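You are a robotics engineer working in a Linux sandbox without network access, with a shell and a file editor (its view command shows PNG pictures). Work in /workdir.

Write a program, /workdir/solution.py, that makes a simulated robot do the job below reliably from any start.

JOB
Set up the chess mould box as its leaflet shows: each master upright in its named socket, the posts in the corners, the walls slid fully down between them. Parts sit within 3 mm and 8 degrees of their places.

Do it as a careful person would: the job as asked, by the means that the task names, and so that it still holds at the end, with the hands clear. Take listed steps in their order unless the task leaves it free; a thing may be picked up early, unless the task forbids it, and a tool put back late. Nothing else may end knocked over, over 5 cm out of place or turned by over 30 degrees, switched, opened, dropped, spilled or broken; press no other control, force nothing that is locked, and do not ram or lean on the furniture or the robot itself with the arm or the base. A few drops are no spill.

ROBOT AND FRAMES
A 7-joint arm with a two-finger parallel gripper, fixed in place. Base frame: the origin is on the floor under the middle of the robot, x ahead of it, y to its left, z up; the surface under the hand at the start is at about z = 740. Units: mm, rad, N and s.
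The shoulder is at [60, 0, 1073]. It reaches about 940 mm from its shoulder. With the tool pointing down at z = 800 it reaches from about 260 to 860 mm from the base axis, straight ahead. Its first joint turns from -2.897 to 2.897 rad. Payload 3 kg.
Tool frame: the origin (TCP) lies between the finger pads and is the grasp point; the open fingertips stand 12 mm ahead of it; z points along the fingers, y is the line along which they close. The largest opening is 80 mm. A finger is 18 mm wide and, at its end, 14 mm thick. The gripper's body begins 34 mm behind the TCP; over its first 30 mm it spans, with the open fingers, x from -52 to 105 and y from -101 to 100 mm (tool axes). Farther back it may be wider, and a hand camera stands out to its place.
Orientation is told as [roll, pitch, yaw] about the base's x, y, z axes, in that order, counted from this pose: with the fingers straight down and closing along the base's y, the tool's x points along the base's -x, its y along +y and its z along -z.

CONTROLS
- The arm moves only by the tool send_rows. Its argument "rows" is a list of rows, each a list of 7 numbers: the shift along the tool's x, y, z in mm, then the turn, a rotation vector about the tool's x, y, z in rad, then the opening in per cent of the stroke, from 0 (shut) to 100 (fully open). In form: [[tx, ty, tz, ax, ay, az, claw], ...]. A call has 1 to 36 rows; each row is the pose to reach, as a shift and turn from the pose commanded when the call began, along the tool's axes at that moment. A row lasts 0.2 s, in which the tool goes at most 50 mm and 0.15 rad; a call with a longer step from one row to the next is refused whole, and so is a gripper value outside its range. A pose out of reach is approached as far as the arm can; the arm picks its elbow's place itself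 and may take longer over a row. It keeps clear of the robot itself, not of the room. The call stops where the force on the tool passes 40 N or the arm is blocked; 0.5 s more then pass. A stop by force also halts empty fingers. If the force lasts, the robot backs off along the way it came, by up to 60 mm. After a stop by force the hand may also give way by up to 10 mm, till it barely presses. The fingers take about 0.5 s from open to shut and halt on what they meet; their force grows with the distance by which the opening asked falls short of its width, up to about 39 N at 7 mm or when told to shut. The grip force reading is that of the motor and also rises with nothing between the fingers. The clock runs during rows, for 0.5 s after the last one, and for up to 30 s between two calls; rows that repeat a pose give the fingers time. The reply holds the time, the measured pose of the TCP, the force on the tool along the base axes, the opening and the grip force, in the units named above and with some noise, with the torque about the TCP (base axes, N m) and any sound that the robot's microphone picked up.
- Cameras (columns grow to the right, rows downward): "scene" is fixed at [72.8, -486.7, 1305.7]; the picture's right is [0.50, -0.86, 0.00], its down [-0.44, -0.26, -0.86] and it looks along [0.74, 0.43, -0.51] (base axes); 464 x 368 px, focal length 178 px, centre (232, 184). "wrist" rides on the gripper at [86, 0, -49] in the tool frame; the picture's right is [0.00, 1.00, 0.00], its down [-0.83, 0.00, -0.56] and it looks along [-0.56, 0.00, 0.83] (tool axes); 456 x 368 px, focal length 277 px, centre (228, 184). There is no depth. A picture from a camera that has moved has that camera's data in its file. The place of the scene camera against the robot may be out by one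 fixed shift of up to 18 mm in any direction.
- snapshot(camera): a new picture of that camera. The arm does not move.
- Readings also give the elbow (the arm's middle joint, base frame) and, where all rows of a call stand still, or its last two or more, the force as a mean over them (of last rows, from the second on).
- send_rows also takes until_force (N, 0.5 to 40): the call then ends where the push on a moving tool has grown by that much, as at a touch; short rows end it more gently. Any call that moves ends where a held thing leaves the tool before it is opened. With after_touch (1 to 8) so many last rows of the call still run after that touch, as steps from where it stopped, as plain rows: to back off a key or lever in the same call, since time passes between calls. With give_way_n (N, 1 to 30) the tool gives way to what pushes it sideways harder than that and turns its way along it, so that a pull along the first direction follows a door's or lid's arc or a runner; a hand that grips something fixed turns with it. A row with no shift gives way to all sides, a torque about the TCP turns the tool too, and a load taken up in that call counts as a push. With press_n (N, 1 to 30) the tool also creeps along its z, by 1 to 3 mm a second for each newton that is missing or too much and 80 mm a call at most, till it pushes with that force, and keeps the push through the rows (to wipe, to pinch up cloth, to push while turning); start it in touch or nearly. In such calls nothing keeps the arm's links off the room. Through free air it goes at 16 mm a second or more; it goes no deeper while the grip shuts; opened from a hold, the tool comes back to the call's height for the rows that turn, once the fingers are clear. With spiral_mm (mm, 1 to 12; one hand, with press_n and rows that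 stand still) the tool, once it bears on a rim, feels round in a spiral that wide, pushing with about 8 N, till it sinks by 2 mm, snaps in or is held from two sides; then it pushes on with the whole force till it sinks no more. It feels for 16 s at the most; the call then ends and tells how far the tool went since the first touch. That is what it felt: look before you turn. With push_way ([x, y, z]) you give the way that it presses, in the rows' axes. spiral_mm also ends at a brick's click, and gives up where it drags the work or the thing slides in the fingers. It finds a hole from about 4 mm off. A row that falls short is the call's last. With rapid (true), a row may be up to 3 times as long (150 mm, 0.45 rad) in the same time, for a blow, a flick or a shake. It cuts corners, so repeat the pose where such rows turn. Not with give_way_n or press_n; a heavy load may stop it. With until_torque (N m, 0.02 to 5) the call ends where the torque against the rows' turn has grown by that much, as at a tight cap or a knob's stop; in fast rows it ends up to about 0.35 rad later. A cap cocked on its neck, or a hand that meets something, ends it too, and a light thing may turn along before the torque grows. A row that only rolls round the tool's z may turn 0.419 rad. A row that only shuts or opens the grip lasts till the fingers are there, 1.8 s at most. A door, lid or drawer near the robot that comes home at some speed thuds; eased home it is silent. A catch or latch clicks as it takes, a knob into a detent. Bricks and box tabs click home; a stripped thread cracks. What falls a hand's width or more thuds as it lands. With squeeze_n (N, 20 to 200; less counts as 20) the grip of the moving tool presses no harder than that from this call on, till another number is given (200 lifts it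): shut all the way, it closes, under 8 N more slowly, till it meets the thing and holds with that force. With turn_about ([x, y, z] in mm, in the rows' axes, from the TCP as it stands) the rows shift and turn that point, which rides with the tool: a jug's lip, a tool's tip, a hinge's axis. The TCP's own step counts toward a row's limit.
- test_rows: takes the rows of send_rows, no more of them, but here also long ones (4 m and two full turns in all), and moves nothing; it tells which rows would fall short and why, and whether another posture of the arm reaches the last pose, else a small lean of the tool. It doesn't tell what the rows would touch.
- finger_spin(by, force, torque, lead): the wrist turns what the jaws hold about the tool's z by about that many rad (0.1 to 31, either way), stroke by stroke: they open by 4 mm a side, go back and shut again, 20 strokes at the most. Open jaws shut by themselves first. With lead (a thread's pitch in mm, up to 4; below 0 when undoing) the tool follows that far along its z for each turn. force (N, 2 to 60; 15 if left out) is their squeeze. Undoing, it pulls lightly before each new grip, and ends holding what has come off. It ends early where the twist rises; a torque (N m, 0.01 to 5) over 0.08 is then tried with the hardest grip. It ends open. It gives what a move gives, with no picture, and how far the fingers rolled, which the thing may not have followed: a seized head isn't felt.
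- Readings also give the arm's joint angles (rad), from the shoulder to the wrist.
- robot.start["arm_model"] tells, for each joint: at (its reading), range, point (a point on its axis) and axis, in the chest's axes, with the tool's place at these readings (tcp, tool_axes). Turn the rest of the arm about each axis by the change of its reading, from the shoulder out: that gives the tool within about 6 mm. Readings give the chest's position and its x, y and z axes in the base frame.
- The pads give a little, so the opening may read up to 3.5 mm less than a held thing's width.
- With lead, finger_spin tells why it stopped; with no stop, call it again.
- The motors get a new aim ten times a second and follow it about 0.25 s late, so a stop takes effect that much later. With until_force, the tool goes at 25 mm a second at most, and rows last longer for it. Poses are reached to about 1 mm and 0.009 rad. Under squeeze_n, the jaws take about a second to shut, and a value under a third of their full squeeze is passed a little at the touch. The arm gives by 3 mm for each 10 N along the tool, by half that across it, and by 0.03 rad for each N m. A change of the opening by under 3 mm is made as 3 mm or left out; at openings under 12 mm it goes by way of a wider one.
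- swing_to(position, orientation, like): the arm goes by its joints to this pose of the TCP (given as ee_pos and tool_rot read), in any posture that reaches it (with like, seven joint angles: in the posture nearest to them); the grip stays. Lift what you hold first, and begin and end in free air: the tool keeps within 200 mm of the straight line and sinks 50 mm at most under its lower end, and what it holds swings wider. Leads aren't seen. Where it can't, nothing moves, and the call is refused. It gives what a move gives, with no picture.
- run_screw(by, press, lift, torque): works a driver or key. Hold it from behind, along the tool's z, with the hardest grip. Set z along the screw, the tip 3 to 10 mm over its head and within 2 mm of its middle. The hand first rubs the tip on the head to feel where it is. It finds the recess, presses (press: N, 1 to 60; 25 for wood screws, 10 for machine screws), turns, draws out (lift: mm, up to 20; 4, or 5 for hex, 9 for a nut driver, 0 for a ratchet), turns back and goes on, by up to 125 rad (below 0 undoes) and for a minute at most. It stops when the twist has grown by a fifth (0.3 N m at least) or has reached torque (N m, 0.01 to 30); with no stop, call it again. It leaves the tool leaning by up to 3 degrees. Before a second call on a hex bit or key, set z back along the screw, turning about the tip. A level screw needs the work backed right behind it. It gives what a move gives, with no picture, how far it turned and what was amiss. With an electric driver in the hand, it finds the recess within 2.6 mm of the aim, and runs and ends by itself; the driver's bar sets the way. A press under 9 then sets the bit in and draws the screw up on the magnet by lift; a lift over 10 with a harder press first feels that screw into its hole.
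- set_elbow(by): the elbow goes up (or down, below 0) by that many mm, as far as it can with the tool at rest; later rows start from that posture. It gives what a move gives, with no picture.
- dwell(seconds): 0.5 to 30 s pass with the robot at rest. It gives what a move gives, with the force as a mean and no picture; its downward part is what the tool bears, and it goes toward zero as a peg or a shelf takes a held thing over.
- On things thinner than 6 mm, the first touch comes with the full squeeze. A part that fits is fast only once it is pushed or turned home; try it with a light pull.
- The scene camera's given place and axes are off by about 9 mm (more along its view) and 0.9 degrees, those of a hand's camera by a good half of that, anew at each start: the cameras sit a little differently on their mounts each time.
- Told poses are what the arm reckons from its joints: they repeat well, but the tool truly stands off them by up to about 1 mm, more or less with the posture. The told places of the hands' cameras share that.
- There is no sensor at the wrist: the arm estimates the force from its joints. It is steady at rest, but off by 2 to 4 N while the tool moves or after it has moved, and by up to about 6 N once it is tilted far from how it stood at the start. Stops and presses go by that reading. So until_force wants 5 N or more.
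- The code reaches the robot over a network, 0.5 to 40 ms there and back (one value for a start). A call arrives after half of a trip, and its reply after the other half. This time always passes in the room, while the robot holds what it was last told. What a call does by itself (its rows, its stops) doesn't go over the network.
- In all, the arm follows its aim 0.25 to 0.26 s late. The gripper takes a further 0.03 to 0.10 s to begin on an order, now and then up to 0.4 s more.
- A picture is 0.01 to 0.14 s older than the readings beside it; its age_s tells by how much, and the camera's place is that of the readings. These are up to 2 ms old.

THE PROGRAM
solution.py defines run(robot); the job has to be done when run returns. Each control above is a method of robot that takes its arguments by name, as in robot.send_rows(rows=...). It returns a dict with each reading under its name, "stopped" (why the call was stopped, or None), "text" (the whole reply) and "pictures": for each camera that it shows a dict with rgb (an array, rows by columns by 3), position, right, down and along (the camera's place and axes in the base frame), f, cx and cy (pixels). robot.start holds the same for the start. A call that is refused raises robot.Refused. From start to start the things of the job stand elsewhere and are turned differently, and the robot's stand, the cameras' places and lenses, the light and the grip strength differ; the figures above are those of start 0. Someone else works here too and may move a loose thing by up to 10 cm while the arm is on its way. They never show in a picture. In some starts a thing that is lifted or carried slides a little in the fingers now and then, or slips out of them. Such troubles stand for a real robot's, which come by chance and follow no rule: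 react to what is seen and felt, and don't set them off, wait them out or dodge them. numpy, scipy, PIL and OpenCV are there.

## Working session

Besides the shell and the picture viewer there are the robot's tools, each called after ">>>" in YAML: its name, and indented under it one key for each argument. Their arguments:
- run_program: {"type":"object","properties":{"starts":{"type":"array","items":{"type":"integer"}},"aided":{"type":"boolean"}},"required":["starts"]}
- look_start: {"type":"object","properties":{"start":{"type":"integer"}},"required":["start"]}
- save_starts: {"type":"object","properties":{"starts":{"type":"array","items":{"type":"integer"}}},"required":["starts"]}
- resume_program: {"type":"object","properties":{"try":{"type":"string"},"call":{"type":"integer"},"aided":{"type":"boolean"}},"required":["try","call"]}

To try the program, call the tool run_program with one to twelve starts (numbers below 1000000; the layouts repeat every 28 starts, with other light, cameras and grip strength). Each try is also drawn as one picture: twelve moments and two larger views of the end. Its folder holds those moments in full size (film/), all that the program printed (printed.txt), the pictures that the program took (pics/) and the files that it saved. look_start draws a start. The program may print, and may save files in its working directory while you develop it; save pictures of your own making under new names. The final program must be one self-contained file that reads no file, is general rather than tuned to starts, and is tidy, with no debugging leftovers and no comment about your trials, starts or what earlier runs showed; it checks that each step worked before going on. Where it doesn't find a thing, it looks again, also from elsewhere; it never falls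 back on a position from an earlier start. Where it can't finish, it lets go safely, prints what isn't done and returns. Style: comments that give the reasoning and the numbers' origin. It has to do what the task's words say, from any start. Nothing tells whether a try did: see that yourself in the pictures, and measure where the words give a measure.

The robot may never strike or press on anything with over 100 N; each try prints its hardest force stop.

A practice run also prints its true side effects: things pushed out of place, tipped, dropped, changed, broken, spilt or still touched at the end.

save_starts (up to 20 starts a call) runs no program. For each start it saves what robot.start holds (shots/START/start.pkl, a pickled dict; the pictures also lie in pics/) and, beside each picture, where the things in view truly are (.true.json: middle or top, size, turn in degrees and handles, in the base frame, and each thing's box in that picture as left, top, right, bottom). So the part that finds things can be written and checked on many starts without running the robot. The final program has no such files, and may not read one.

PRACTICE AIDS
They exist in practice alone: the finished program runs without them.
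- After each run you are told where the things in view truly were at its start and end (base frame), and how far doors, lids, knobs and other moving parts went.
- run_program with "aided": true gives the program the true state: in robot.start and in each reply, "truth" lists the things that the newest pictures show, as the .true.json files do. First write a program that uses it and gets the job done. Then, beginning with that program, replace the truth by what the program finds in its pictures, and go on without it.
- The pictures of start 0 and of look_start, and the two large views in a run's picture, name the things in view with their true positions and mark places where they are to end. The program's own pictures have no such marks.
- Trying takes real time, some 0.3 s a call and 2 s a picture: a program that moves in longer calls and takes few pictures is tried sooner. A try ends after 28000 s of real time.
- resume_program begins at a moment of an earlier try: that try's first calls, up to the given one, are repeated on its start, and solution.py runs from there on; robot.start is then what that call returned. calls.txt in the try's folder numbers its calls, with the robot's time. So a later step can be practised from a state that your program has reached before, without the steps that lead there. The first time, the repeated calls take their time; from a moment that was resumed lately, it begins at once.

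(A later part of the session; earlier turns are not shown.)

```bash
cd /workdir && cat src/40_plan.py src/50_kit.py
```

```text
# ---------------------------------------------------------------------------- planning

def skin(x, y, z, step=6.0):
    """Points on the faces of a box."""
    axes = [np.linspace(a, b, int(np.ceil((b - a) / step)) + 1) for a, b in (x, y, z)]
    grid = np.stack(np.meshgrid(*axes), -1).reshape(-1, 3)
    return grid[((grid == [x[0], y[0], z[0]]) | (grid == [x[1], y[1], z[1]])).any(1)]


# The hand in the tool's frame: its body, the box behind it, the camera and the wrist.
HAND = np.vstack([skin((-32, 32), (-101, 101), (-64, -34)), skin((-53, -32), (-20, 20), (-80, -38)),
                  skin((70, 112), (-15, 15), (-70, -41)), skin((-55, 55), (-55, 55), (-260, -95), 14)])
SKINS = {kind: points[::3] if kind in SOCKETS else skin(*zip(points.min(0), points.max(0)))
         for kind, points in CORNERS.items()}


def finger_points(opening):
    finger = np.vstack([skin((-9, 9), (0, 14), (-9, 12), 4), skin((-11, 11), (14, 27), (-22, -20))])
    finger[:, 1] += opening / 2
    return np.vstack([finger, finger * [1, -1, 1]])


def hand_points(opening):
    return np.vstack([HAND, finger_points(opening)])


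def spread(cost, sources):
    """On a grid: each cell's least cost from the nearest source cell, and the cell before it on that way."""
    number, links = np.arange(cost.size).reshape(cost.shape), []
    for step in ((0, 1), (1, 0), (1, 1), (1, -1)):
        both = np.isfinite(cost + np.roll(cost, np.negative(step), (0, 1)))
        both[-1] = both[:, 0] = both[:, -1] = False
        links.append((cost[both] * np.hypot(*step), number[both], number[both] + step[0] * cost.shape[1] + step[1]))
    length, a, b = map(np.concatenate, zip(*links))
    graph = sparse.csr_matrix((length, (a, b)), (cost.size,) * 2)
    return dijkstra(graph, False, number[sources], True, min_only=True)[:2]


def corners(free, before, cell):
    """The way back from a cell to the source, pulled straight; the source itself is left out."""
    path = [cell]
    while before[path[-1]] >= 0:
        path.append(before[path[-1]])
    path, kept = np.array(np.unravel_index(path, free.shape)).T, [0]
    room = ndimage.distance_transform_edt(free)

    def shortcut(a, b):
        line = np.rint(np.linspace(path[a], path[b], 150)).astype(int)
        return b == a + 1 or room[tuple(line.T)].min() >= min(2, room[tuple(path[a:b + 1].T)].min())

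    while kept[-1] < len(path) - 1:
        kept.append(next(b for b in range(len(path) - 1, kept[-1], -1) if shortcut(kept[-1], b)))
    return [Relief.CORNER + 2 * Relief.CELL * path[k] for k in kept[:-1]]


class Relief:
    """The height of everything that is known, widened by a safety margin."""
    CORNER, CELL, SIZE = np.array([-480.0, -640.0]), 2.0, (480, 640)

    def __init__(self, pieces, margin):
        x, y = self.grid(1)
        height = np.maximum(ground(x, y), TABLE_Z + (x - LEAFLET_X) * 2.4).astype(np.float32)
        fittings = [box((-88, 88), (-114, 114), (CLEAT_Z,))]
        fittings += [box((-32, 32), (rack - 13, rack + 13), (CLEAT_Z,)) for rack in RACKS_Y]
        for piece in fittings + pieces:
            layer = np.full(self.SIZE, TABLE_Z, np.float32)
            cv2.fillConvexPoly(layer, cv2.convexHull(self.cells(piece)[:, ::-1].copy()), float(piece[:, 2].max()))
            height = np.maximum(height, layer)
        size = 2 * int(round(margin / self.CELL)) + 1
        self.height = cv2.dilate(height, cv2.getStructuringElement(cv2.MORPH_ELLIPSE, (size, size)))

    def grid(self, step):
        return self.CORNER[:, None, None] + self.CELL * np.indices(self.SIZE)[:, ::step, ::step]

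    def cells(self, points):
        return np.clip(np.rint((points[:, :2] - self.CORNER) / self.CELL), 0, np.array(self.SIZE) - 1).astype(np.int32)

    def clearance(self, points):
        return (points[:, 2] - self.height[tuple(self.cells(points).T)]).min()

    def floor(self, points):
        """On a grid twice as coarse: how high the origin of these points must be for all to be clear."""
        lowest = {}
        for cell, z in zip(map(tuple, np.rint(points[:, :2] / self.CELL).astype(int)), points[:, 2]):
            if z < 130:                                 # nothing on the board is that tall
                lowest[cell] = min(z, lowest.get(cell, z))
        padded = np.pad(self.height, 160, mode='edge')
        floor = np.full((self.SIZE[0] // 2, self.SIZE[1] // 2), -1e3, np.float32)
        for (i, j), z in lowest.items():
            np.maximum(floor, padded[160 + i::2, 160 + j::2][:floor.shape[0], :floor.shape[1]] - np.float32(z), out=floor)
        return floor

    def route(self, arm, points, start, goal):
        """Tool poses that take the hand and its load from the start to over the goal. They go round tall things
        rather than over them and stay 6 mm above the rest, so that a part which slips has not far to fall.
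        Any turn is made on the spot. None if there is no way."""
        count = int(arm.swing(start, goal) / 8) + 1
        turns = [arm.between(start, goal, k / count).R for k in range(count + 1)]
        floors = [self.floor(points @ R.T) + 6 for R in turns]
        places = np.dstack([*self.grid(2), np.full(floors[0].shape, max(start.p[2], goal.p[2]))])
        for floor, R in zip(floors, turns):
            floor[arm.spans(places, R) < -5] = 1e3
        ends = [tuple(self.cells(tool.p[None])[0] // 2) for tool in (start, goal)]
        least = max(floors[0][ends[0]], floors[-1][ends[1]], goal.p[2])
        for level in least + np.array([0.1, 6, 12, 20, 30, 45, 60, 80, 100, 130] * int(least < 300)):
            frees = floors[0] <= level, floors[-1] <= level
            costs = [np.where(free, 1 + 3 / ndimage.distance_transform_edt(free).clip(1), np.inf)    # keeps off things
                     for free in frees]
            (out, back), (rest, onward) = map(spread, costs, ends)
            total = np.where(np.max(floors, 0).ravel() <= level, 1.01 * out + rest, np.inf)
            if np.isfinite(total.min()):
                first = [start.p[:2]] + corners(frees[0], back, total.argmin())[::-1]
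                second = corners(frees[1], onward, total.argmin()) + [goal.p[:2]]
                turning = [Pose([*first[-1], 0], R) for R in turns[::5] + turns[-1:]]
                return (self.legs(first, start.R, floors[0], level)
                        + [pose.shifted(np.max(floors, 0).flat[total.argmin()] * UP) for pose in turning]
                        + self.legs(second, goal.R, floors[-1], level))
        return None

    def legs(self, corners, R, floor, level):
        """The path in level stretches of up to 60 mm, each as low as it can be."""
        poses = []
        for a, b in zip(corners, corners[1:]):
            stops = np.linspace(a, b, int(np.linalg.norm(b - a) / 60) + 2)
            for leg in zip(stops, stops[1:]):
                height = min(level, floor[tuple(self.cells(np.linspace(*leg, 30)).T // 2)].max())
                poses += [Pose([*xy, height], R) for xy in leg]
        return poses


# ---------------------------------------------------------------- keeping track of the kit

FOUND = 0.6             # true fits score 0.65 to 0.95, the best fits to a wrong place about 0.5
FREE = ways([3, 3, 2], [6, 6, 12])
# Vivid colours are the hardest to mistake, and a piece of a long wall would pass for a short one.
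PLAINEST_FIRST = ('queen', 'bishop', 'rook', 'knight', 'king', 'pawn', 'post', 'long', 'short')

# Every part's place on the base, in the leaflet's order. The far ones of a kind go in first.
STEPS = ([(kind, Pose([*xy, SOCKET_Z])) for kind, xy in SOCKETS.items()]
         + [('post', Pose([a * POST_X, b * POST_Y, HOLE_Z])) for a in (1, -1) for b in (-1, 1)]
         + [('long', Pose([a * POST_X, 0, 0], turn('z', 90))) for a in (1, -1)]
         + [('short', Pose([0, b * POST_Y, 0])) for b in (-1, 1)])


def equivalents(kind, pose):
    """The poses in which the part looks the same."""
    step = {'knight': 360, 'king': 180, 'long': 180, 'short': 180, 'post': 90}.get(kind, 10)
    return [spun(pose, spin) for spin in range(0, 360, step)]


def stood_up(pose, axis=None):
    """The pose turned about its foot by the least that makes it, or the given direction, upright."""
    return Pose(pose.p, Rotation.align_vectors([UP], [pose.R[:, 2] if axis is None else axis])[0].as_matrix() @ pose.R)


def upside_down(kind, pose):
    return pose * Pose(HEIGHT[kind] * UP, turn('x', 180))


def levelled(kind, pose):
    """The pose set squarely on the ground, on its foot or, for a post or a wall, on the nearest of its faces."""
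    axes = pose.R.T[2:] if kind in SOCKETS else np.vstack([pose.R.T, -pose.R.T])
    middle = pose([0, 0, HEIGHT[kind] / 2])
    R = stood_up(pose, axes[axes[:, 2].argmax()]).R
    pose = Pose(middle - HEIGHT[kind] / 2 * R[:, 2], R)
    return pose.shifted((ground(*middle[:2]) - pose(CORNERS[kind])[:, 2].min()) * UP)


def in_slots(kind, pose):
    return kind in WALLS and any(kind == name and np.linalg.norm(pose.p - goal.p) < 4 and pose.tilt < 5
                                 for name, goal in STEPS)


def resting_ways(kind, pose):
    """How a part can differ from this pose and still rest on the ground. A wall also rocks in its rack,
    but hardly moves in its slots, and the turn of a standing king is left to Kit.read_cross."""
    if in_slots(kind, pose):
        return ways([0.2, 0.2, 0.2], 0)
    along = unit(pose.R[:, 0] * [1, 1, 0]) if pose.tilt < 45 else np.array([1.0, 0, 0])
    twists = ways([3, 3, 0], [3 * (kind in WALLS and pose.tilt < 45), 0, 8], np.c_[along, np.cross(UP, along), UP])
    return twists[:, :2] if kind == 'king' and pose.tilt < 5 else twists


class Part:
    def __init__(self, kind):
        self.kind, self.pose, self.last_seen = kind, None, None
        self.failed = []                        # the hand's orientations in grips that came to nothing

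    def at(self, pose):
        if self.kind in WALLS + ('post',) and pose.tilt > 100:      # these look the same upside down
            pose = upside_down(self.kind, pose)
        self.pose, self.last_seen = pose, pose.p


class Kit:
    """What is known of the board and its parts, and the looking that keeps it up to date."""

    def __init__(self, robot, arm):
        self.robot, self.arm, self.palette, self.base = robot, arm, None, Pose()
        self.parts = [Part(kind) for kind, _ in STEPS]

    def pieces(self, but=None):
        return [part.pose(piece) for part in self.parts if part.pose and part is not but for piece in SOLIDS[part.kind]]

    def look(self):
        view = self.arm.look()
        if self.palette:
            view.looks_like = self.palette.sort(view.rgb)
        return view

    def headroom(self, tool):
        """How far the hand is above the height at which it can travel: 24 mm over the posts or anything taller."""
        tops = [part.pose(CORNERS[part.kind])[:, 2].max() for part in self.parts if part.pose]
        return tool(hand_points(80))[:, 2].min() - max(tops + [POST_TOP_Z]) - 24

    def above(self, tool):
        return tool.shifted(max(-self.headroom(tool), 0) * UP)

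    def rise(self, speed=80):
        """Takes the empty hand straight up to where it can travel."""
        if self.headroom(self.arm.tool) < -1:
            self.arm.move(self.above(self.arm.tool), speed)

    def travel(self, tool):
        """Moves the empty hand; if its wrist would straighten on the way, then by way of an upright pose."""
        arm = self.arm
        self.rise()
        way = [arm.between(arm.tool, tool, share) for share in np.linspace(0.1, 0.9, 9)]
        if min(arm.spans(pose.p, pose.R) for pose in way) < -5:
            via = Pose([-40, 0, 220], down())
            for end in (arm.tool, tool):
                arm.move(Pose(via.p, down(arm.bearing(via) + arm.yaw(end) - arm.bearing(end))))
        arm.move(tool)

    def hover(self, tool, opening):
        """Brings the empty hand over this pose, setting its opening on the way."""
        self.rise()
        self.arm.claw = opening
        self.travel(self.above(tool))

    def stations(self, point, angles, distance):
        """Tool poses from which the camera is trained on the point, one for each (yaw, roll) that allows it."""
        relief, found = Relief([], 10), []
        for yaw, roll in angles:
            for stretch, lean in ((1, 0), (1, 12), (1.2, 12), (1.2, 22), (1.5, 25)):
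                R = turn('z', yaw) @ turn('x', roll) @ down(0, lean)
                tool = Pose(point - R @ MOUNT([0, 0, distance * stretch]), R)
                if self.arm.reaches(tool) and relief.clearance(tool(hand_points(80))) > 0 and self.headroom(tool) > -2:
                    found.append(tool)
                    break
        return found

    def views_of(self, point, angles=((0, 0), (70, 0), (-70, 0)), distance=320):
        views = []
        for tool in self.stations(np.array(point, float), angles, distance):
            self.travel(tool)
            views.append(self.look())
        return views

    def find_board(self):
        """Finds the board roughly with the scene camera, then exactly with the hand's, which this calibrates."""
        arm = self.arm
        arm.frame, arm.correction, self.base = Pose(), Pose(), Pose()
        for bearing in (None, 0, 50, -50):
            # The base's top is 25 mm over the table, and the task puts that at about 740 mm.
            guess = Pose([550, 0, 740 - TABLE_Z])
            if bearing is None:
                view = View(self.robot.snapshot(camera='scene')['pictures']['scene'])
            else:                                       # the hand's own camera, from high up
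                arm.move(Pose(turn('z', bearing) @ [400, 0, 1200], down(bearing)))
                view = arm.look()
            score, board = match_plan(view, guess, range(-90, 91, 5), 700, 7, (160, 410))
            if score > 0.4:
                arm.frame = board.inv()
                if self.calibrate():
                    return
                arm.frame = Pose()
        raise Trouble('the mould base was not found')

    def calibrate(self):
        arm = self.arm
        for view in self.views_of([0, 0, 0], [(0, 0)], 420):
            _, board = match_plan(view, Pose(), range(-8, 9, 2), 70, 4, (160, 250))
            arm.frame = board.inv() * arm.frame
        # Turning the hand shows the camera's sideways offset, rolling it the offset along the tool, and
        # plain shifts to the board's two ends show its twist.
        close = self.views_of([0, 0, 0], [(80, 0), (0, 25), (0, -25), (-80, 0)], 260)
        far = self.views_of([0, -200, 0], [(0, 0)], 330) + self.views_of([0, 200, 0], [(0, 0)], 330)
        result = calibrate(close, close + far, Pose())
        if result:
            base, arm.correction = result
            self.palette = self.palette or Palette(close[0], base)
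            arm.frame = base.inv() * arm.frame
        return bool(result)

    def check_base(self, view):
        """Refits the base, which has some play in its cleats. Tells whether the picture shows it clearly there."""
        base, share = fit('base', self.base, [view], ways([1, 1, 0], [0, 0, 0.2]), (5, 3, 2), self.pieces(), np.zeros(3))
        if share > 0.4:
            for part in filter(None, [self.placed(*step) for step in STEPS]):
                part.at(base * self.base.inv() * part.pose)
            self.base = base
        return share > 0.4

    def sees(self, part, views):
        """How many of the views show most of the part, were it where it is thought to be."""
        points, others = part.pose(SKINS[part.kind]), self.pieces(part)
        return sum(np.mean(sample(view.nearest(others), view.project(points)) > view.depth(points).clip(1)) > 0.6
                   for view in views)

    def refit(self, part, views, least=FOUND, windows=(6, 4, 2, 2)):
        """Fits a part near its known pose. Tells whether it is there. One picture gives no depth,
        except for a fallen wall that is so near that it fills the picture."""
        askew = part.pose.tilt > 5 and abs(part.pose.R[2]).max() < 0.99999
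        twists = FREE if askew and len(views) > 1 else resting_ways(part.kind, part.pose)
        if part.kind in WALLS and abs(unit(views[0].camera.p - part.pose.p) @ part.pose.R[:, 1]) > 0.3:
            if views[0].depth(part.pose([0, 0, HEIGHT[part.kind] / 2])) < 130:
                twists, windows = FREE, (24, 12, 6, 3, 2)
        if in_slots(part.kind, part.pose):              # its ends are hidden, and other walls show through it
            least, windows = 0.45, (2, 2)
        pose, share = fit(part.kind, part.pose, views, twists, windows, self.pieces(part))
        if share > least:
            part.at(pose)
        return share > least

    def read_cross(self, king):
        """The king's turn shows only in its small cross, which takes close pictures."""
        views = self.views_of(king.pose([0, 0, 55]), ((0, 0), (60, 0), (-60, 0)), 165)
        if views and self.refit(king, views):
            king.at(spin_of_cross(king.pose, views))

    def settle(self, part, pose, views):
        """Fits a likely pose closely: resting squarely if it about does, and freely otherwise."""
        kind, others = part.kind, self.pieces(part)
        # The turn about its own axis changes these parts' outlines little, so several are tried.
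        spins = {'knight': range(0, 360, 30), 'post': range(0, 90, 15)}.get(kind, [0])
        pose, share = best_fit(kind, [spun(pose, spin) for spin in spins], views, FREE, others)
        rest = levelled(kind, pose)
        if angle(rest.R, pose.R) < 9:
            for name, goal in STEPS:
                if name == kind and pose.tilt < 9 and np.linalg.norm((goal.p - rest.p)[:2]) < 2.5:
                    rest = Pose([*rest.p[:2], goal.p[2]], rest.R)
            poses = [spun(rest, spin) for spin in (spins if pose.tilt < 9 else [0])]
            resting = best_fit(kind, poses, views, resting_ways(kind, rest), others)
            if resting[1] > share - 0.06:
                return resting
        return pose, share

    def seek(self, part, views, around, radius):
        """Searches the pictures for a part whose place is not known."""
        best = None, FOUND
        for upright in (True, False):
            for pose in search(part.kind, views, self.pieces(part), around, radius, upright):
                pose, share = fit(part.kind, pose, views, FREE, (5, 3), self.pieces(part))
                if share > 0.7 * best[1] and pose.p[0] < LEAFLET_X + 10:      # not one printed on the leaflet
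                    best = max(best, self.settle(part, pose, views), key=lambda result: result[1])
            if best[1] > 0.72:
                break
        pose = best[0]
        if pose and part.kind == 'post' and pose.tilt > 80 and part.last_seen is not None:
            # A post's ends look alike, but it topples away from where its foot came down.
            pose = min(pose, upside_down('post', pose), key=lambda pose: np.linalg.norm(pose.p - part.last_seen))
        if pose:
            part.at(pose)

    def survey(self, around, kinds=SHAPES):
        """Looks at a place from three sides, checks the parts known there and searches it for missing ones."""
        views = self.views_of([*around[:2], 10])
        # Parts that were lost before are sought first, as they may be what hides the others.
        order = sorted(self.parts, key=lambda part: (bool(part.pose), PLAINEST_FIRST.index(part.kind)))
        for part in self.parts:
            if part.pose and self.sees(part, views) > 1:
                before, placed = part.pose, part not in self.loose()
                if not self.refit(part, views, 0.45 if placed else FOUND):
                    part.pose = None
                elif placed and np.linalg.norm(part.pose.p - before.p) < 4 and angle(part.pose.R, before.R) < 12:
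                    part.pose = before          # it was checked from nearer when it was put there
        kinds = set(kinds)
        for part in order:
            if part.kind in kinds and not part.pose:
                self.seek(part, views, around, 170)
                if not part.pose:
                    kinds.remove(part.kind)
                elif part.kind == 'king' and part.pose.tilt < 5:
                    self.read_cross(part)
        return views

    def take_stock(self):
        """The first look at all parts: the walls in the racks, the others wherever they stand."""
        views = self.views_of([0, np.mean(RACKS_Y), 15], [(-70, 0), (0, 0)], 330)
        for y in RACKS_Y:
            fits = [(*fit(kind, Pose([0, y, BOARD_Z]), views, ways([4, 1, 0], [3, 0, 1]), (9, 6, 3, 2)), kind) for kind in WALLS]
            pose, share, kind = max(fits, key=lambda result: result[1])
            for part in [part for part in self.parts if part.kind == kind and not part.pose][:share > FOUND]:
                part.at(pose)
        views = self.survey([0, 235], list(SOCKETS) + ['post'])
        for part in self.parts:                         # with all known, those that overlap come apart
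            if part.pose and part.kind in ('post', 'knight'):
                part.at(self.settle(part, part.pose, views)[0])
        self.find_missing()

    def find_missing(self):
        """Looks for lost parts where they were last seen, then all over the board and round it."""
        places = [part.last_seen for part in self.parts if not part.pose and part.last_seen is not None]
        places += [(x, y) for x in (20, -170) for y in (0, 230, -230, 420, -420)]
        for place in places:
            if not all(part.pose for part in self.parts):
                self.survey(place)

    def recover(self, around):
        """After a mishap: is the board where it was, and where is everything now?"""
        views = self.views_of([0, 0, 0], [(0, 0)])
        if not self.check_base(views[0]) or np.linalg.norm(self.base.p) > 3:
            self.find_board()
        self.survey(around)
        self.find_missing()

    def placed(self, kind, goal):
        """The part that is in this place, if any."""
        for part in self.parts:
            if part.kind == kind and part.pose and np.linalg.norm(part.pose.p - self.base(goal.p)) < 2.8:
                if min(angle(part.pose.R, same.R) for same in equivalents(kind, self.base * goal)) < 6:
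                    return part
        return None

    def loose(self):
        in_place = [self.placed(*step) for step in STEPS]
        return [part for part in self.parts if part.pose and part not in in_place]
```

```bash
cd /workdir && sed -n 1,330p src/60_job.py
```

```text
# ---------------------------------------------------------------------------- handling

# How high over its foot each part is taken, and its width there. The masters are taken where the
# pads bridge collar and head, the knight by the flats of its head, and the rook by the smooth band
# under its battlements.
GRIP_HEIGHT = {'queen': 47, 'king': 48, 'bishop': 36, 'knight': 40, 'pawn': 35, 'rook': 30, 'post': 64}
WIDTH = {'queen': 19, 'king': 20, 'bishop': 16.5, 'knight': 10, 'pawn': 14.5, 'rook': 21, 'post': 20,
         'long': 5, 'short': 5}
# For walls: lean, offset toward the camera, and height. A lean gives the reach for the far racks. Each grip
# is as deep as it can be with the hand's body 6 mm over the walls and the posts.
WALL_GRIPS = ((0, 0, 50), (10, 0, 56), (15, 5, 59), (20, 10, 62), (22, 20, 62), (26, 20, 65))
# A wall that stands on its end is taken by a corner; the last grip only serves to move it.
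CORNER_GRIPS = ((26, 20, 68), (42, 20, 68), (90, 20, 68))
HANDY_X = 60        # a part that falls farther back than this may be out of the leaning hand's reach
PATIENCE = 12       # rounds without progress before giving up; a fallen wall takes up to four to stand up


class Grip(typing.NamedTuple):
    tool: Pose
    width: float            # of the part, between the pads
    useful: bool            # whether the part can be put upright, or into its place, from this grip
    room: float = 0.0       # how much wider the fingers are opened
    then: Pose = None       # where the open fingers go before they shut, which pushes a leaning wall upright


def stands(kind, pose):
    """Whether a part is upright enough to be taken straight to its place."""
    return pose.tilt < (8 if kind in WALLS else 45)


def on_faces(kind, pose, tool):
    return kind in WALLS and abs(pose.R[:, 1] @ tool.R[:, 1]) > 0.8


def fingertip(lean):
    """How far the fingers' lowest corner is under the TCP."""
    return 12 * np.cos(np.radians(lean)) + 9 * np.sin(np.radians(lean))


def righted(kind, pose):
    """A wall turned about its lowest edge until its faces are vertical."""
    swing = Rotation.align_vectors([unit(pose.R[:, 1] * [1, 1, 0])], [pose.R[:, 1]])[0]
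    return pose.nudged([0, 0, 0, *swing.as_rotvec()], min(pose(CORNERS[kind]), key=lambda corner: corner[2]))


def wall_grips(kind, pose):
    half = CORNERS[kind][:, 0].max()
    if abs(pose.R[2, 1]) > 0.8:
        # A wall that lies flat is 2 mm narrower than the open jaws, which take it by its long edges.
        face = Pose(pose([0, 0, HEIGHT[kind] / 2]), pose.R @ turn('x', 90 * np.sign(-pose.R[2, 1])))
        for offset, lean in itertools.product((0, 25, -20, 45), (15, 0)):
            for side in equivalents(kind, face):
                if offset < half - 12:
                    yield Grip(side * Pose([-offset, 0, fingertip(lean) - 1.7], down(0, lean)), HEIGHT[kind], True)
        return
    upright, slope = righted(kind, pose), abs(np.tan(np.arcsin(pose.R[2, 1])))
    standing = upright.tilt < 45
    for lean, offset, height in WALL_GRIPS if standing else CORNER_GRIPS:
        for way_up in [stood_up(pose) if pose.tilt < 8 else upright] + [upside_down(kind, upright)] * (not standing):
            for side in equivalents(kind, way_up):
                # 47 mm from the wall's end, the camera sees that end's whole height.
                tool = side * Pose([47 - offset - half, 0, height], down(0, lean))
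                if tool.tilt > 100 and slope < 0.14:
                    yield Grip(tool, WIDTH[kind], lean < 90)
                elif tool.tilt > 100:           # some 25 mm of the slanting wall come between the fingers
                    yield Grip(Pose((pose * upright.inv())(tool.p), tool.R), WIDTH[kind], lean < 90, 50 * slope, tool)


def grips(kind, pose):
    """The ways in which the part can be taken, the best first."""
    if kind in WALLS:
        yield from wall_grips(kind, pose)
    elif pose.tilt < 45:
        anyhow = np.arange(0, 360, 15) - heading(pose.R[:, 0])
        spins = {'post': range(0, 360, 90), 'knight': (90, 270)}.get(kind, anyhow)
        # A knight whose flats are out of reach is taken by its corners and moved to a free place first.
        for spins, width in [(spins, WIDTH[kind])] + [(anyhow, 22)] * (kind == 'knight'):
            for lean in (0, 12, 22):
                tools = [spun(pose, spin) * Pose(GRIP_HEIGHT[kind] * UP, down(0, lean)) for spin in spins]
                for tool in sorted(tools, key=lambda tool: angle(tool.R, down())):
                    yield Grip(tool, width, width == WIDTH[kind])
    else:
        # A piece that lies is taken across, from its head's side: then the hand clears the ground when the
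        # piece is swung upright. 24 degrees is as far as the camera lets the hand lean that way. Where there
        # is no room for that, other grips move it to a free place; it lines up with pads that come askew.
        for skew, height, back, lean in itertools.product((0, 20, -20, 35, -35), (GRIP_HEIGHT[kind] + 3, HEIGHT[kind] / 2),
                                                          (180, 0), (24, 0, -24)):
            point = pose([0, 0, height])
            point[2] = max(point[2], ground(*point[:2]) + fingertip(abs(lean)) + 1)
            useful = not skew and height > GRIP_HEIGHT[kind] and back and lean >= (0 if kind == 'post' else 24)
            yield Grip(Pose(point, down(heading(pose.R[:, 2]) + back + skew, lean)), 20 + abs(skew) / 2, useful)


def resting_attitudes(kind, pose, tool, taken):
    """Attitudes in which a held part could be put down, the nearest to upright first."""
    yield stood_up(pose).R
    if kind in WALLS:
        yield stood_up(pose, pose.R[:, 0] * np.sign(pose.R[:, 0] @ (tool.R[:, 0] - tool.R[:, 2]))).R
        return
    if kind in SOCKETS:     # the feet are so wide that a master rights itself from over 30 degrees
        for lean in (10, 20):
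            yield stood_up(pose, pose.R[:, 2] - np.tan(np.radians(lean)) * tool.R[:, 2]).R
    yield taken


def squared(kind, hold):
    """The part's pose in the tool's frame once the flat pads have centred it and lined it up."""
    across = np.array([0.0, 1.0, 0.0])
    if kind in SOCKETS and kind != 'knight':
        normal = unit(across - (across @ hold.R[:, 2]) * hold.R[:, 2])
    else:
        normal = max(np.hstack([hold.R, -hold.R]).T, key=lambda axis: axis @ across)
    hold = Pose(R=Rotation.align_vectors([across], [normal])[0].as_matrix()) * hold
    return hold.shifted(-hold([0, 0, HEIGHT[kind] / 2])[1] * across)


class Job:
    def __init__(self, robot):
        self.arm = Arm(robot)
        self.kit = Kit(robot, self.arm)
        self.part = self.hold = None            # the part in the fingers, and its pose in the tool's frame
        self.taken = None                       # the tool's orientation when it took the part
        self.depth = None                       # how high over the part's foot the TCP was then
        self.sure = True                        # whether the hold is good enough to seat the part

    def allows(self, relief, tool, opening, slack=0):
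        return min(self.arm.spans(tool.p, tool.R), relief.clearance(tool(hand_points(opening)))) > -slack

    def destination(self, kind, goal, hold, relief, slack=0):
        """The way of putting the part in its place that suits the hand best; None if there is none."""
        options = [(target, target * hold.inv()) for target in equivalents(kind, goal)]
        options = [(angle(tool.R, down(-90 * (kind == 'long'))), target) for target, tool in options
                   if tool.tilt > 150 and self.allows(relief, tool, WIDTH[kind] + 8, slack)]
        return min(options, key=lambda option: option[0])[1] if options else None

    def choose_grip(self, kind, pose, options, goal, relief):
        """The first grip for which there is room, a useful one if possible; or None."""
        second = None
        for room in (22, 10):
            for grip in options:
                grip = grip._replace(room=min(grip.room + room, 80 - grip.width))
                if all(self.allows(relief, tool, grip.width + grip.room) for tool in (grip.tool, grip.then) if tool):
                    second = second or grip._replace(useful=False)
                    if grip.useful and (not stands(kind, pose) or self.destination(kind, goal, grip.tool.inv() * pose, relief)):
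                        return grip
        return second

    def grip_for(self, part, goal):
        """A grip for a loose part. After more than one failure it is approached from another side."""
        options = sorted(grips(part.kind, part.pose), key=lambda grip: sum(angle(grip.tool.R, R) < 40 for R in part.failed[1:]))
        return self.choose_grip(part.kind, part.pose, options, goal, Relief(self.kit.pieces(part), 2))

    def next_grip(self, kind, pose, tool, goal, relief):
        """The grip for a part that this tool pose has put down. A free-standing wall topples at 4 degrees,
        so fingers that are on its faces stay round it, and at the same end."""
        options = [grip for grip in grips(kind, pose)
                   if not on_faces(kind, pose, tool) or grip.tool.R[:, 1] @ tool.R[:, 1] > 0]
        return self.choose_grip(kind, pose, options, goal, relief) or Grip(tool, WIDTH[kind], False)

    def pick(self, part, goal):
        arm, kit = self.arm, self.kit
        for attempt in range(3):                # look from above, until that changes nothing
            grip = self.grip_for(part, goal)
            if not grip:
                raise Trouble(f'there is no way to grip the {part.kind}')
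            above = kit.above(grip.tool)
            if attempt and np.linalg.norm(above.p - arm.tool.p) < 4 and angle(above.R, arm.tool.R) < 8:
                break
            kit.hover(grip.tool, grip.width + grip.room)
            if not kit.refit(part, [kit.look()]):
                part.pose, part.failed = None, part.failed + [grip.tool.R]
                raise Trouble(f'the {part.kind} is not where it was')
        part.failed.append(grip.tool.R)         # until it has worked
        arm.claw = grip.width + grip.room
        arm.move(above)
        self.take(part, grip)
        part.failed.pop()

    def straddle(self, part, tool):
        """Gets the fingers round a flat wall, for which their 1 mm to spare is too little: one finger goes down
        well outside it and pushes it over a little, and then the other one follows."""
        arm, before = self.arm, part.pose
        arm.ease(tool.shifted(15 * UP))
        if not self.kit.refit(part, [self.kit.look()]):
            raise Trouble('the wall is not under the fingers')
        rest = levelled(part.kind, part.pose)
        if angle(rest.R, part.pose.R) < 2.5 and abs(rest.p - part.pose.p).max() < 2.5:
            part.at(rest)                       # the ground's height is known better than one picture tells it
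        tool = part.pose * before.inv() * tool
        across = tool.R[:, 1]
        rolled = tool.nudged([0, 0, 1.2, *np.radians(5.5) * tool.R[:, 0]], tool([0, 40, 12]))
        for pose in (rolled.shifted(4 * across + 10 * UP), rolled.shifted(4 * across), rolled.shifted(-2.5 * across)):
            arm.ease(pose)
        part.at(part.pose.shifted(-2 * across))
        return tool.shifted(-2.5 * across)

    def take(self, part, grip):
        """Brings the open fingers round the part, looks once more and shuts them."""
        arm, kit, kind = self.arm, self.kit, part.kind
        arm.ease(self.straddle(part, grip.tool) if grip.width > 70 else grip.tool)
        before, view = part.pose, kit.look()
        if not kit.refit(part, [view], 0.45) or np.linalg.norm(part.pose.p - before.p) > 4:
            part.pose = None
            raise Trouble(f'the {kind} is not between the fingers')
        if grip.then:
            arm.ease(grip.then)
            part.at(righted(kind, part.pose))
        self.shut(part, grip, arm.tool if grip.then else view.tool)

    def shut(self, part, grip, tool):
        """Shuts the fingers on the part, and works out how it sits in them."""
        arm, kit, kind, pose = self.arm, self.kit, part.kind, part.pose
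        self.sure = grip.useful and stands(kind, pose) and not grip.then
        if kind in WALLS and pose.R[:, 2] @ tool.R[:, 2] > 0.1:
            pose = upside_down(kind, pose)
        self.part, self.hold, self.taken = part, tool.inv() * pose, tool.R
        self.depth = self.hold.inv().p[2]
        arm.grip(0)
        if abs(arm.opening - grip.width) < 3 or pose.tilt > 45 and kind not in WALLS and arm.opening > 2:
            self.hold = squared(kind, self.hold)
        elif self.sure or kind in WALLS or arm.opening < 2:
            self.let_go()
            raise Trouble(f'the grip on the {kind} is {arm.opening} mm wide')
        if kind in WALLS and self.sure:         # it still stands on the board, so only its place lengthwise is open
            view = kit.look()
            shift = foot_shift(kind, view.tool * self.hold, view, 12, kit.pieces(part))
            if shift is not None:
                self.hold = self.hold.shifted(shift @ view.tool.R)
        elif grip.width > 70:
            self.check_hold()

    def strokes(self, part, relief):
        """Shifts by which a fallen part can slide nearer to open ground without climbing anything, the best first."""
        body = part.pose(SKINS[part.kind])
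        flat = (body - part.pose.p) * [1, 1, 0]
        x, y = relief.grid(2)
        open_ground = Relief(self.kit.pieces(part), 70 if part.kind in WALLS else 100).floor(flat) < BOARD_Z + 1
        open_ground &= (x < HANDY_X) & (abs(y) < BOARD_Y[1] - 50)
        cost = np.where(relief.floor(flat) < BOARD_Z + 1, 1.0, 20.0)
        distance = 2 * relief.CELL * spread(cost, open_ground)[0].reshape(cost.shape)

        def left(shift):
            return distance[tuple(relief.cells((part.pose.p + shift)[None])[0] // 2)]

        body = body[[relief.clearance(point[None]) > -3 for point in body]]     # with the rest it bears on things
        shifts = []
        for direction in (turn('z', yaw)[:, 0] for yaw in range(0, 360, 15)):
            shifts += itertools.takewhile(lambda shift: relief.clearance(body + shift) > -4,
                                          np.outer(np.arange(10, 170, 10), direction))
        shifts = [shift for shift in shifts if left(shift) < left(0) - 15 or not left(shift) and shift[0] < -40]
        return sorted(shifts, key=lambda shift: left(shift) + 0.2 * np.linalg.norm(shift))

    def touches(self, part, relief):
        """Poses in which the shut fingers rest on a fallen part, those near its middle first."""
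        kind, pose = part.kind, part.pose
        own = Relief([pose(piece) for piece in SOLIDS[kind]], 2)
        half = CORNERS[kind][:, 0].max() * (kind in WALLS)
        for x, z, lean, yaw in itertools.product((0, 0.75, -0.75), (0.5, 0.15, 0.85), (0, 20, -25), range(0, 360, 15)):
            tool = Pose(pose([x * half, 0, z * HEIGHT[kind]]), down(yaw, lean))
            tool = tool.shifted(-own.clearance(tool(finger_points(0))) * UP)
            if own.clearance(tool(HAND)) > 3 and self.allows(relief, tool, 0):
                yield tool

    def plan_drag(self, part, relief):
        """A shift and the fingers' pose for it, with room for the hand even if the part gives way; or None."""
        touches = [(tool, relief.clearance(tool(finger_points(0)))) for tool in self.touches(part, relief)
                   if all(angle(tool.R, R) > 20 for R in part.failed[1:])]
        for shift, (tool, sink) in itertools.product(self.strokes(part, relief), touches):
            way = (tool.shifted(share * shift) for share in np.linspace(1, 0, 17))
            if all(self.allows(relief, pose, 0) and relief.clearance(pose(HAND)) > sink for pose in way):
                return shift, tool
        return None

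    def drag(self, part):
        """Where there is no room to grip a fallen part, the fingertips are put on it and draw it into the open."""
        arm, kit, relief = self.arm, self.kit, Relief(self.kit.pieces(part), 2)
        lies = abs(part.pose.R[2, 1]) > 0.8 if part.kind in WALLS else part.pose.tilt > 60
        plan = lies and self.plan_drag(part, relief)
        part.failed.append(plan[1].R if plan else np.eye(3))
        if not plan:
            part.pose = None                    # it may have been misread
            raise Trouble(f'there is no way to grip the {part.kind}')
        (shift, tool), middle = plan, part.pose([0, 0, HEIGHT[part.kind] / 2])
        kit.hover(tool, 0)
        arm.ease(tool.shifted(5 * UP))
        steps = int(np.linalg.norm(shift) / 30) + 1
        for _ in range(steps):                  # the part may sink on the way, so it is felt for again and again
            room = min(relief.clearance(arm.tool.shifted(share * shift / steps)(hand_points(0))) for share in (0, 0.5, 1))
            if not arm.move(arm.tool.shifted(-np.clip(room, 0, 30) * UP), 15, guard=7):
                break
            # A millimetre deeper, the arm's give makes a push of about 4 N.
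            if arm.move(arm.tool.shifted(-1.2 * UP), guard=9) or arm.move(arm.tool.shifted(shift / steps), 15, guard=9):
                break
        part.at(part.pose.shifted((arm.tool.p - tool.p) * [1, 1, 0]))
        part.pose = None
        kit.recover(part.last_seen)
        if part.pose and np.linalg.norm(part.pose([0, 0, HEIGHT[part.kind] / 2]) - middle) > 15:
            part.failed.clear()

    def check_hold(self):
        """Looks at the held part. Gives the picture if it sits as before; otherwise notes its new pose."""
        part, view = self.part, self.kit.look()
        if self.arm.opening < 2:
            raise Dropped('the fingers are empty')
        expected, others = view.tool * self.hold, self.kit.pieces(part)
        part.at(expected)
        if self.arm.opening > 70:               # a wall held by its edges shows its whole face
            if not self.kit.refit(part, [view]):
                raise Dropped('the wall is not where it should be in the fingers')
            pose = min(part.pose, upside_down(part.kind, part.pose), key=lambda pose: angle(pose.R, expected.R))
            self.hold = view.tool.inv() * pose
            return view if np.linalg.norm(pose.p - expected.p) < 5 and angle(pose.R, expected.R) < 5 else None
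        if part.kind in WALLS and foot_shift(part.kind, expected, view, 3, others) is not None:
            return view
        pose, share = pose_in_hand(part.kind, expected, view, others)
        foot = CORNERS[part.kind][CORNERS[part.kind][:, 2] < 1]
        moved = np.linalg.norm(pose(foot) - expected(foot), axis=1).max()
        if moved < (4.5 if part.kind in WALLS else 2.5) and share > 0.3:        # the fit's own scatter
            return view
        print(f'the {part.kind} has moved in the fingers')
        self.sure = self.sure and share > 0.55 and moved < 12 and part.kind not in WALLS
        self.hold = view.tool.inv() * pose
        part.at(pose)
        return None

    def route_to(self, target):
        points = np.vstack([hand_points(self.arm.opening), self.hold(SKINS[self.part.kind])])
        return Relief(self.kit.pieces(self.part), 6).route(self.arm, points, self.arm.tool, target * self.hold.inv())
```

```bash
cd /workdir && sed -n 331,600p src/60_job.py; cat debug.py
```

```text
    def carry(self, target):
        """Takes the part to just over this pose, looking at it on the way. Gives the last picture,
        or None if the part has moved in the fingers."""
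        arm, route, unseen = self.arm, self.route_to(target), 30
        if not route:
            raise Trouble('there is no free way')
        for pose in route:
            step = np.linalg.norm(pose.p - arm.tool.p) + angle(pose.R, arm.tool.R)
            if step > 2:
                arm.ease(pose)
                unseen += step
            if unseen > 35 and pose is not route[-1]:
                if not self.check_hold():
                    return None
                unseen = 0
        return self.check_hold()

    def lower(self, tool, beyond):
        """Goes down to this pose and a little beyond, until the part bears. Gives the height that was left."""
        self.arm.move(tool.shifted(-beyond * UP), 10, guard=7)
        return self.arm.frame(self.arm.measured.p)[2] - tool.p[2]

    def let_go(self):
        part, self.part = self.part, None
        part.at(self.arm.tool * self.hold)
        self.arm.grip(min(max(self.arm.opening, WIDTH[part.kind]) + 8, 80))
        return part

    def seat(self, target):
        """Puts a master into its socket or a post into its hole."""
        arm, kit = self.arm, self.kit
        view = self.carry(Pose([*target.p[:2], 6], target.R))
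        if not view:
            return
        kit.check_base(view)
        tool = kit.base * target * self.hold.inv()
        arm.ease(tool.shifted((3 - target.p[2]) * UP))
        if self.lower(tool, 3) > 2.5:           # it stands on the rim
            arm.send([arm.tool] * 30, press_n=10, spiral_mm=3)
            self.check_hold()                   # the hand also sinks if the part gives way in the fingers
            if self.part.pose.p[2] - target.p[2] > 2.5 or self.part.pose.tilt > 5:
                raise Trouble(f'the {self.part.kind} does not go in')
        self.finish(target)

    def finish(self, target):
        """Lets go, backs off and looks whether the part stays in its place."""
        part = self.let_go()
        part.at(self.kit.base * target)
        self.kit.rise()
        view = self.kit.look()
        self.kit.check_base(view)
        if not self.kit.refit(part, [view]):
            part.pose = None
            raise Trouble(f'the {part.kind} is not in its place')
        if part.kind == 'king':
            self.kit.read_cross(part)

    def slide_in(self, slot):
        """Raises a wall outside its two posts, brings it over them and slides it down their slots."""
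        arm, kit, half = self.arm, self.kit, CORNERS[self.part.kind][:, 0].max()
        out = unit(slot.p * [1, 1, 0])
        if not self.carry(slot.shifted(36 * out + 3 * UP)):
            return
        # Leaning in by 6 degrees, a wall that slips here comes to rest against the posts.
        leaning = Rotation.from_rotvec(np.radians(6) * np.cross(out, UP)).as_matrix() @ slot.R
        for height in (5, 45, POST_TOP_Z + 6):
            away = 15.5 + (POST_TOP_Z - height) * np.tan(np.radians(6))
            arm.ease(Pose(slot.p + away * out + height * UP, leaning) * self.hold.inv())
            if not self.check_hold():
                return
        near = np.sign((self.hold.R.T @ [1, 0, 0])[0])          # the end that the camera sees

        def entering(along, depth, raised):
            """The tool with the wall's near corner this deep in its slot and the far one raised."""
            corner = np.array([near * half, 0, 0])
            wall = Pose().nudged([near * along, 0, POST_TOP_Z - depth, 0, near * raised / (2 * half), 0], corner)
            return kit.base * slot * wall * self.hold.inv()

        arm.ease(entering(-2, -3, 8))
        view = self.check_hold()
        if not view:
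            return
        kit.check_base(view)
        # The slots are 1 mm wider and the gap 1 mm longer than the wall. The near corner goes in first, with
        # room to spare, and is pushed to the back of its slot, so that the far corner clears the other post.
        for along, depth, raised in ((-2, -3, 8), (-2, 4, 8), (1.5, 4, 8), (1.5, 5, 0), (0, 7, 0), (0, 16, 0)):
            arm.ease(entering(along, depth, raised), 15)
        if not self.check_hold():               # a corner on top of a post swings the wall before it is felt
            return
        arm.move(entering(0, POST_TOP_Z - 5, 0), 25, guard=15)
        if self.lower(entering(0, POST_TOP_Z, 0), 3) > 2.5:
            raise Trouble('the wall does not go down')
        self.finish(slot)

    def free_spot(self, R, goal, wide, narrow):
        """The nearest bare place, on the board or in front of it, where the held part can rest in this
        attitude and be gripped again. Of the two reliefs, the wide one keeps it well away from other things."""
        kind, body = self.part.kind, SKINS[self.part.kind] @ R.T
        rest = Pose(-body[:, 2].min() * UP, R)
        tool = rest * self.hold.inv()
        floor = wide.floor(np.vstack([rest(SKINS[kind]), tool(hand_points(min(self.arm.opening + 8, 80)))]))[::3, ::3]
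        x, y = wide.grid(6)
        free = (floor <= ground(x, y) + 0.1) & (ground(x, y) < 0) & (x < HANDY_X)
        for dx, dy in box(*zip(body.min(0)[:2] - 8, body.max(0)[:2] + 8), (0,))[:, :2]:
            free &= (ground(x + dx, y + dy) == ground(x, y)) & (x + dx > BENCH_X + 90) & (abs(y + dy) < BOARD_Y[1])
        places = np.dstack([x, y, ground(x, y)])[free]
        places = places[self.arm.spans(tool.p + places, tool.R) > 3]
        places = places[np.argsort(np.linalg.norm(places - self.part.pose.p, axis=1))]
        for place in places[np.unique(np.arange(len(places) ** 0.5).astype(int) ** 2)]:      # ever more thinly
            if self.next_grip(kind, rest.shifted(place), tool.shifted(place), goal, narrow).useful:
                return rest.shifted(place)
        return None

    def resting_place(self, goal):
        """Where and how to put the held part down so that the next grip brings it nearer to its place."""
        pose, reliefs = self.arm.tool * self.hold, [Relief(self.kit.pieces(self.part), margin) for margin in (14, 2)]
        for R in resting_attitudes(self.part.kind, pose, self.arm.tool, self.taken @ self.hold.R):
            spots = filter(None, (self.free_spot(turn('z', yaw) @ R, goal, *reliefs) for yaw in range(0, 360, 20)))
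            for spot in sorted(spots, key=lambda spot: np.linalg.norm(spot.p - pose.p) + angle(spot.R, pose.R))[:5]:
                if self.route_to(spot.shifted(6 * UP)):
                    return spot
        raise Trouble('there is no room to put the part down')

    def leaning_place(self, goal):
        """A wall that is held by its edges can only be stood on its end, where it would topple as the fingers open.
        So it is leant against a post. Gives its pose there, and the one in which it is first stood down."""
        kind, relief = self.part.kind, Relief(self.kit.pieces(self.part), 2)
        pose, tool = self.arm.tool * self.hold, self.arm.tool
        front = pose.R[:, 1] * -np.sign(pose.R[:, 1] @ tool.R[:, 2])
        top = pose.R[:, 0] * np.sign(pose.R[:, 0] @ tool.R[:, 0])
        for a, b in itertools.product((-1, 1), (1, -1)):
            # At 17 degrees its foot is clear of the cleats, and even a short wall reaches the post's top.
            foot = np.array([a * POST_X, b * (POST_Y + 10 + (POST_TOP_Z - BOARD_Z) * np.tan(np.radians(17))), BOARD_Z])
            R = Rotation.align_vectors([UP, [0, b, 0]], [top, front])[0].as_matrix() @ pose.R
            on_end = Pose(foot + CORNERS[kind][:, 0].max() * UP + [0, 2.5 * b, 0] - HEIGHT[kind] / 2 * R[:, 2], R)
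            leaning, clear = (on_end.nudged([0, 0, 0, b * np.radians(lean), 0, 0], foot) for lean in (17, 9))
            if (self.allows(relief, leaning * self.hold.inv(), 80) and self.route_to(clear.shifted(6 * UP))
                    and self.choose_grip(kind, leaning, list(grips(kind, leaning)), goal, relief)):
                return leaning, clear
        raise Trouble('there is no room to lean the wall on a post')

    def regrip(self, spot, goal, level=True):
        """Grips a wall anew that stands at this spot. It stays between the fingers, and only rocks from one to the other."""
        arm, kit = self.arm, self.kit
        part = self.let_go()
        lengthwise = ways([6, 0.5, 0], [1, 0, 0.2], spot.R)         # the fingers have settled the rest
        part.at(fit(part.kind, spot, [kit.look()], lengthwise, (14, 8, 4, 2, 2), kit.pieces(part))[0])
        grip = self.next_grip(part.kind, part.pose, arm.tool, goal, Relief(kit.pieces(part), 2))
        touched = arm.move(grip.tool, 40, guard=9)
        self.shut(part, grip._replace(useful=grip.useful and level and not touched), kit.look().tool)

    def catch(self, goal):
        """A wall that has slid down in the fingers hangs by too little to be carried on. If nothing tall is under
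        it, it is put straight down and gripped anew. Tells whether it was."""
        arm, kind, pose = self.arm, self.part.kind, self.arm.tool * self.hold
        if not on_faces(kind, pose, arm.tool) or pose.tilt > 15 or self.hold.inv().p[2] < self.depth + 5:
            return False
        relief, body = Relief(self.kit.pieces(self.part), 2), pose(SKINS[kind])
        floors = ground(*pose([(-25, 0, 0), (25, 0, 0)]).T[:2])
        tool = arm.tool.shifted((floors.max() - body[:, 2].min()) * UP)
        if relief.clearance(body * [1, 1, 0]) < 0 or not self.allows(relief, tool, 13):
            return False
        left = self.lower(tool, 8)              # a rack or a cleat stops it 12 mm short
        spot = stood_up(Pose([*pose.p[:2], floors.max() + left * (left > 6)], pose.R))
        self.regrip(spot, goal, level=left < 6 and floors[0] == floors[1])
        return True

    def set_down(self, goal, keep):
        """Puts the part down so that it can be gripped anew. With `keep`, a wall is gripped again at once."""
        arm, kit = self.arm, self.kit
        if keep and self.catch(goal):
            return
        spot, first = self.leaning_place(goal) if arm.opening > 70 else [self.resting_place(goal)] * 2
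        if not self.carry(first.shifted(6 * UP)):
            return
        tool = spot * self.hold.inv()
        if first is not spot:
            arm.ease(first.shifted(3 * UP) * self.hold.inv())
            arm.move(tool.shifted(3 * UP), 15, guard=7)
        self.lower(arm.tool if first is not spot else tool, 15)
        if keep and on_faces(self.part.kind, spot, tool):
            self.regrip(spot, goal)
        else:
            self.let_go().at(spot)
            kit.rise(30)
            kit.recover(spot.p)

    def deliver(self, goal):
        """Brings the held part to its place or, failing that, puts it down again."""
        troubles = 0
        for _ in range(8):
            if not self.part:
                return
            kind = self.part.kind
            # With some slack, so that a grip which was only just good enough when it was chosen still is.
            target = self.sure and self.destination(kind, goal, self.hold, Relief(self.kit.pieces(self.part), 0), 1.5)
            try:
                if not target:
                    self.set_down(goal, keep=troubles < 2)      # after that, the whole board needs a fresh look
                elif kind in WALLS:
                    self.slide_in(target)
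                else:
                    self.seat(target)
            except Trouble as trouble:
                troubles += 1
                if isinstance(trouble, Dropped) or not self.part or troubles > 3:
                    raise
                print(f'{trouble}; putting the {kind} down')
                self.sure = False
                self.check_hold()
        if self.part:
            raise Trouble('the part could not be put down in a good place')

    def abandon(self):
        """Frees the hand after a mishap, lowering first whatever it may still hold."""
        if self.part:
            if self.arm.opening > 2:
                self.lower(self.arm.tool, self.arm.tool(hand_points(20))[:, 2].min() - BOARD_Z)
            part = self.let_go()
            part.pose = None
        self.kit.rise()

    def open_steps(self):
        return [(kind, goal) for kind, goal in STEPS if not self.kit.placed(kind, goal)]

    def advance(self):
        """Works on the first step that is not done."""
        kind, goal = self.open_steps()[0]
        loose = [part for part in self.kit.loose() if part.kind == kind]
        if not loose:
            raise Trouble(f'the {kind} is missing')
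        loose.sort(key=lambda part: np.linalg.norm(part.pose.p))
        part = next((part for part in loose if self.grip_for(part, goal)), None)
        if part:
            self.pick(part, goal)
            self.deliver(goal)
        else:
            self.drag(min(loose, key=lambda part: len(part.failed)))

    def work(self):
        self.kit.find_board()
        self.kit.take_stock()
        left = []
        while left.count(len(self.open_steps())) < PATIENCE:
            left.append(len(self.open_steps()))
            try:
                if not self.open_steps():
                    self.kit.survey([0, 0])
                    if not self.open_steps():
                        return
                self.advance()
            except Trouble as trouble:
                print(f'{trouble}; looking again')
                where = self.arm.tool.p
                self.abandon()
                self.kit.recover(where)


def run(robot):
    job = Job(robot)
    for step in (job.work, job.abandon):        # whatever happens, the hand ends empty and clear
        try:
            step()
        except (Trouble, robot.Refused) as trouble:
            print(f'giving up: {trouble}')
    left = [kind for kind, _ in job.open_steps()]
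    print('not done: ' + ', '.join(left) if left else 'the mould box is set up')


# ---- practice harness (never part of the final program)
import builtins, pickle, time, traceback, os
_T0=time.time(); _LIMIT=2400
_log=open('log.txt','w'); _S={'n':0,'calls':0,'truth':None,'t':0}
def print(*a,**k): builtins.print('[%d c%d p%d]'%(_S['t'],_S['calls'],_S['n']),*a,**k,file=_log,flush=True)
np.set_printoptions(suppress=True,precision=1,linewidth=170)
class _Robot:
    def __init__(s,r): s.r=r; s.start=r.start; s.Refused=r.Refused
    def __getattr__(s,name):
        def call(**k):
            if time.time()-_T0>_LIMIT: raise s.Refused('practice time limit')
            l=getattr(s.r,name)(**k); _S['calls']+=1; _S['t']=l.get('time_s',_S['t'])
            if name=='snapshot': _S['n']+=1; _S['truth']=l.get('truth'); _S['pic']=l['pictures']
            else:
                _S['last']=l; q=l.get('joint angles')
                if q and (abs(q[4])>1.7 or q[5]<0.08): print('      WRIST',q)
                if l.get('stopped'): print('      stop:',l['stopped'][:(400 if 'limit' in l['stopped'] else 75)],l['contact_force'],l['opening'])
            return l
        return call
def _fmt(p): return '%s y%.1f t%.1f'%(p.p,heading(p.R[:,0]),p.tilt) if p else 'None'
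def _true(kind,pose):
    if not _S['truth']: return ''
    arm=_S['job'].arm; c=pose([0,0,HEIGHT[kind]/2]); T=[t for t in _S['truth'] if kind in t['name']]
    if not T: return ' (unlisted)'
    t=min(T,key=lambda t:np.linalg.norm(arm.frame(t['centre'])-c))
    return ' (true-est %s y%d t%s)'%(arm.frame(t['centre'])-c,(t['yaw']+heading(arm.frame.R[:,0])+(0 if kind in WALLS else 90)-heading(pose.R[:,0])+180)%360-180,t['tilt'])
_look=Kit.look
def look(self):
    v=_look(self); j=_S['job']; P=lambda p:p and (p.p,p.R)
    pickle.dump(dict(pic=_S['pic']['wrist'],frame=P(self.arm.frame),corr=P(self.arm.correction),opening=self.arm.opening,grey=self.palette and self.palette.grey,base=P(self.base),
        parts=[(p.kind,P(p.pose)) for p in self.parts],held=j.part and self.parts.index(j.part),hold=P(j.hold),truth=_S['truth'],aim=P(self.arm.tool),calls=_S['calls']),open('p%03d.pkl'%_S['n'],'wb'))
    return v
Kit.look=look
_fit=fit
def fit(kind,pose,views,*a,**k):
    r=_fit(kind,pose,views,*a,**k); _S['fit']=(kind,pose,r); return r
def _wrap(cls,name,before=None,after=None):
    f=getattr(cls,name)
    def g(self,*a,**k):
        if before: before(self,*a,**k)
        r=f(self,*a,**k)
        if after: after(self,r,*a,**k)
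        return r
    setattr(cls,name,g)
def _lastfit():
    k,p0,(p,q)=_S['fit']; return 'q%.2f d%s'%(q,p.p-p0.p)
_wrap(Job,'pick',lambda s,p,g:print('PICK',p.kind,_fmt(p.pose)),lambda s,r,p,g:print('   gripped',s.arm.opening,'yaw %.0f tilt %.0f'%(s.arm.yaw(s.arm.tool),180-s.arm.tool.tilt),_lastfit(),_true(p.kind,p.pose)))
_wrap(Job,'check_hold',None,lambda s,r:print('   hold',bool(r),_lastfit(),'at',s.part.pose.p.round(),_true(s.part.kind,s.part.pose)))
_wrap(Job,'lower',None,lambda s,r,*a:print('   lower left %.1f'%r))
_wrap(Job,'finish',None,lambda s,r,t:print('   DONE',bool(s.kit.placed(_S['fit'][0],t)),_S['fit'][0],_lastfit(),_true(_S['fit'][0],_S['fit'][2][0])))
_wrap(Kit,'read_cross',None,lambda s,r,p:print('   cross',_fmt(p.pose),_true('king',p.pose)))
_wrap(Job,'drag',lambda s,p:print('DRAG',p.kind,_fmt(p.pose)))
_wrap(Job,'leaning_place',None,lambda s,r,g:print('   lean',_fmt(r[0]),'tool yaw %.0f tilt %.0f'%(s.arm.yaw(r[0]*s.hold.inv()),180-(r[0]*s.hold.inv()).tilt)))
_wrap(Job,'set_down',lambda s,g,keep:print('SETDOWN',_fmt(s.part.pose)))
_wrap(Job,'resting_place',None,lambda s,r,g:print('   spot',_fmt(r),'tool yaw %.0f tilt %.0f'%(s.arm.yaw(r*s.hold.inv()),180-(r*s.hold.inv()).tilt)))
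_wrap(Kit,'check_base',None,lambda s,r,*a:print('   base',_lastfit(),_fmt(s.base)))
_wrap(Kit,'calibrate',None,lambda s,r:print('calibrated',r,_fmt(s.arm.frame.inv()),s.arm.correction.p))
_wrap(Kit,'seek',None,lambda s,r,p,*a:print('   seek',p.kind,_fmt(p.pose),_true(p.kind,p.pose) if p.pose else ''))
_wrap(Kit,'survey',lambda s,a,*k:print('SURVEY',np.round(a)))
_init=Job.__init__
def init(self,robot): _init(self,robot); _S['job']=self
Job.__init__=init
_run=run
def run(robot):
    t=time.time()
    try: _run(_Robot(robot))
    except Exception: print(traceback.format_exc()); raise
    print('real %.0f s, cpu %.0f s'%(time.time()-t,time.process_time()))
    for p in _S['job'].kit.parts: print('END',p.kind,_fmt(p.pose))
_wrap(Job,'catch',None,lambda s,r,g:print('   catch',r))
_wrap(Job,'regrip',lambda s,p,g,level=True:print('REGRIP',_fmt(p),level),lambda s,r,p,g,level=True:print('   regripped',s.sure,s.arm.opening,'yaw %.0f tilt %.0f'%(s.arm.yaw(s.arm.tool),180-s.arm.tool.tilt),_true(s.part.kind,s.arm.tool*s.hold)))
```

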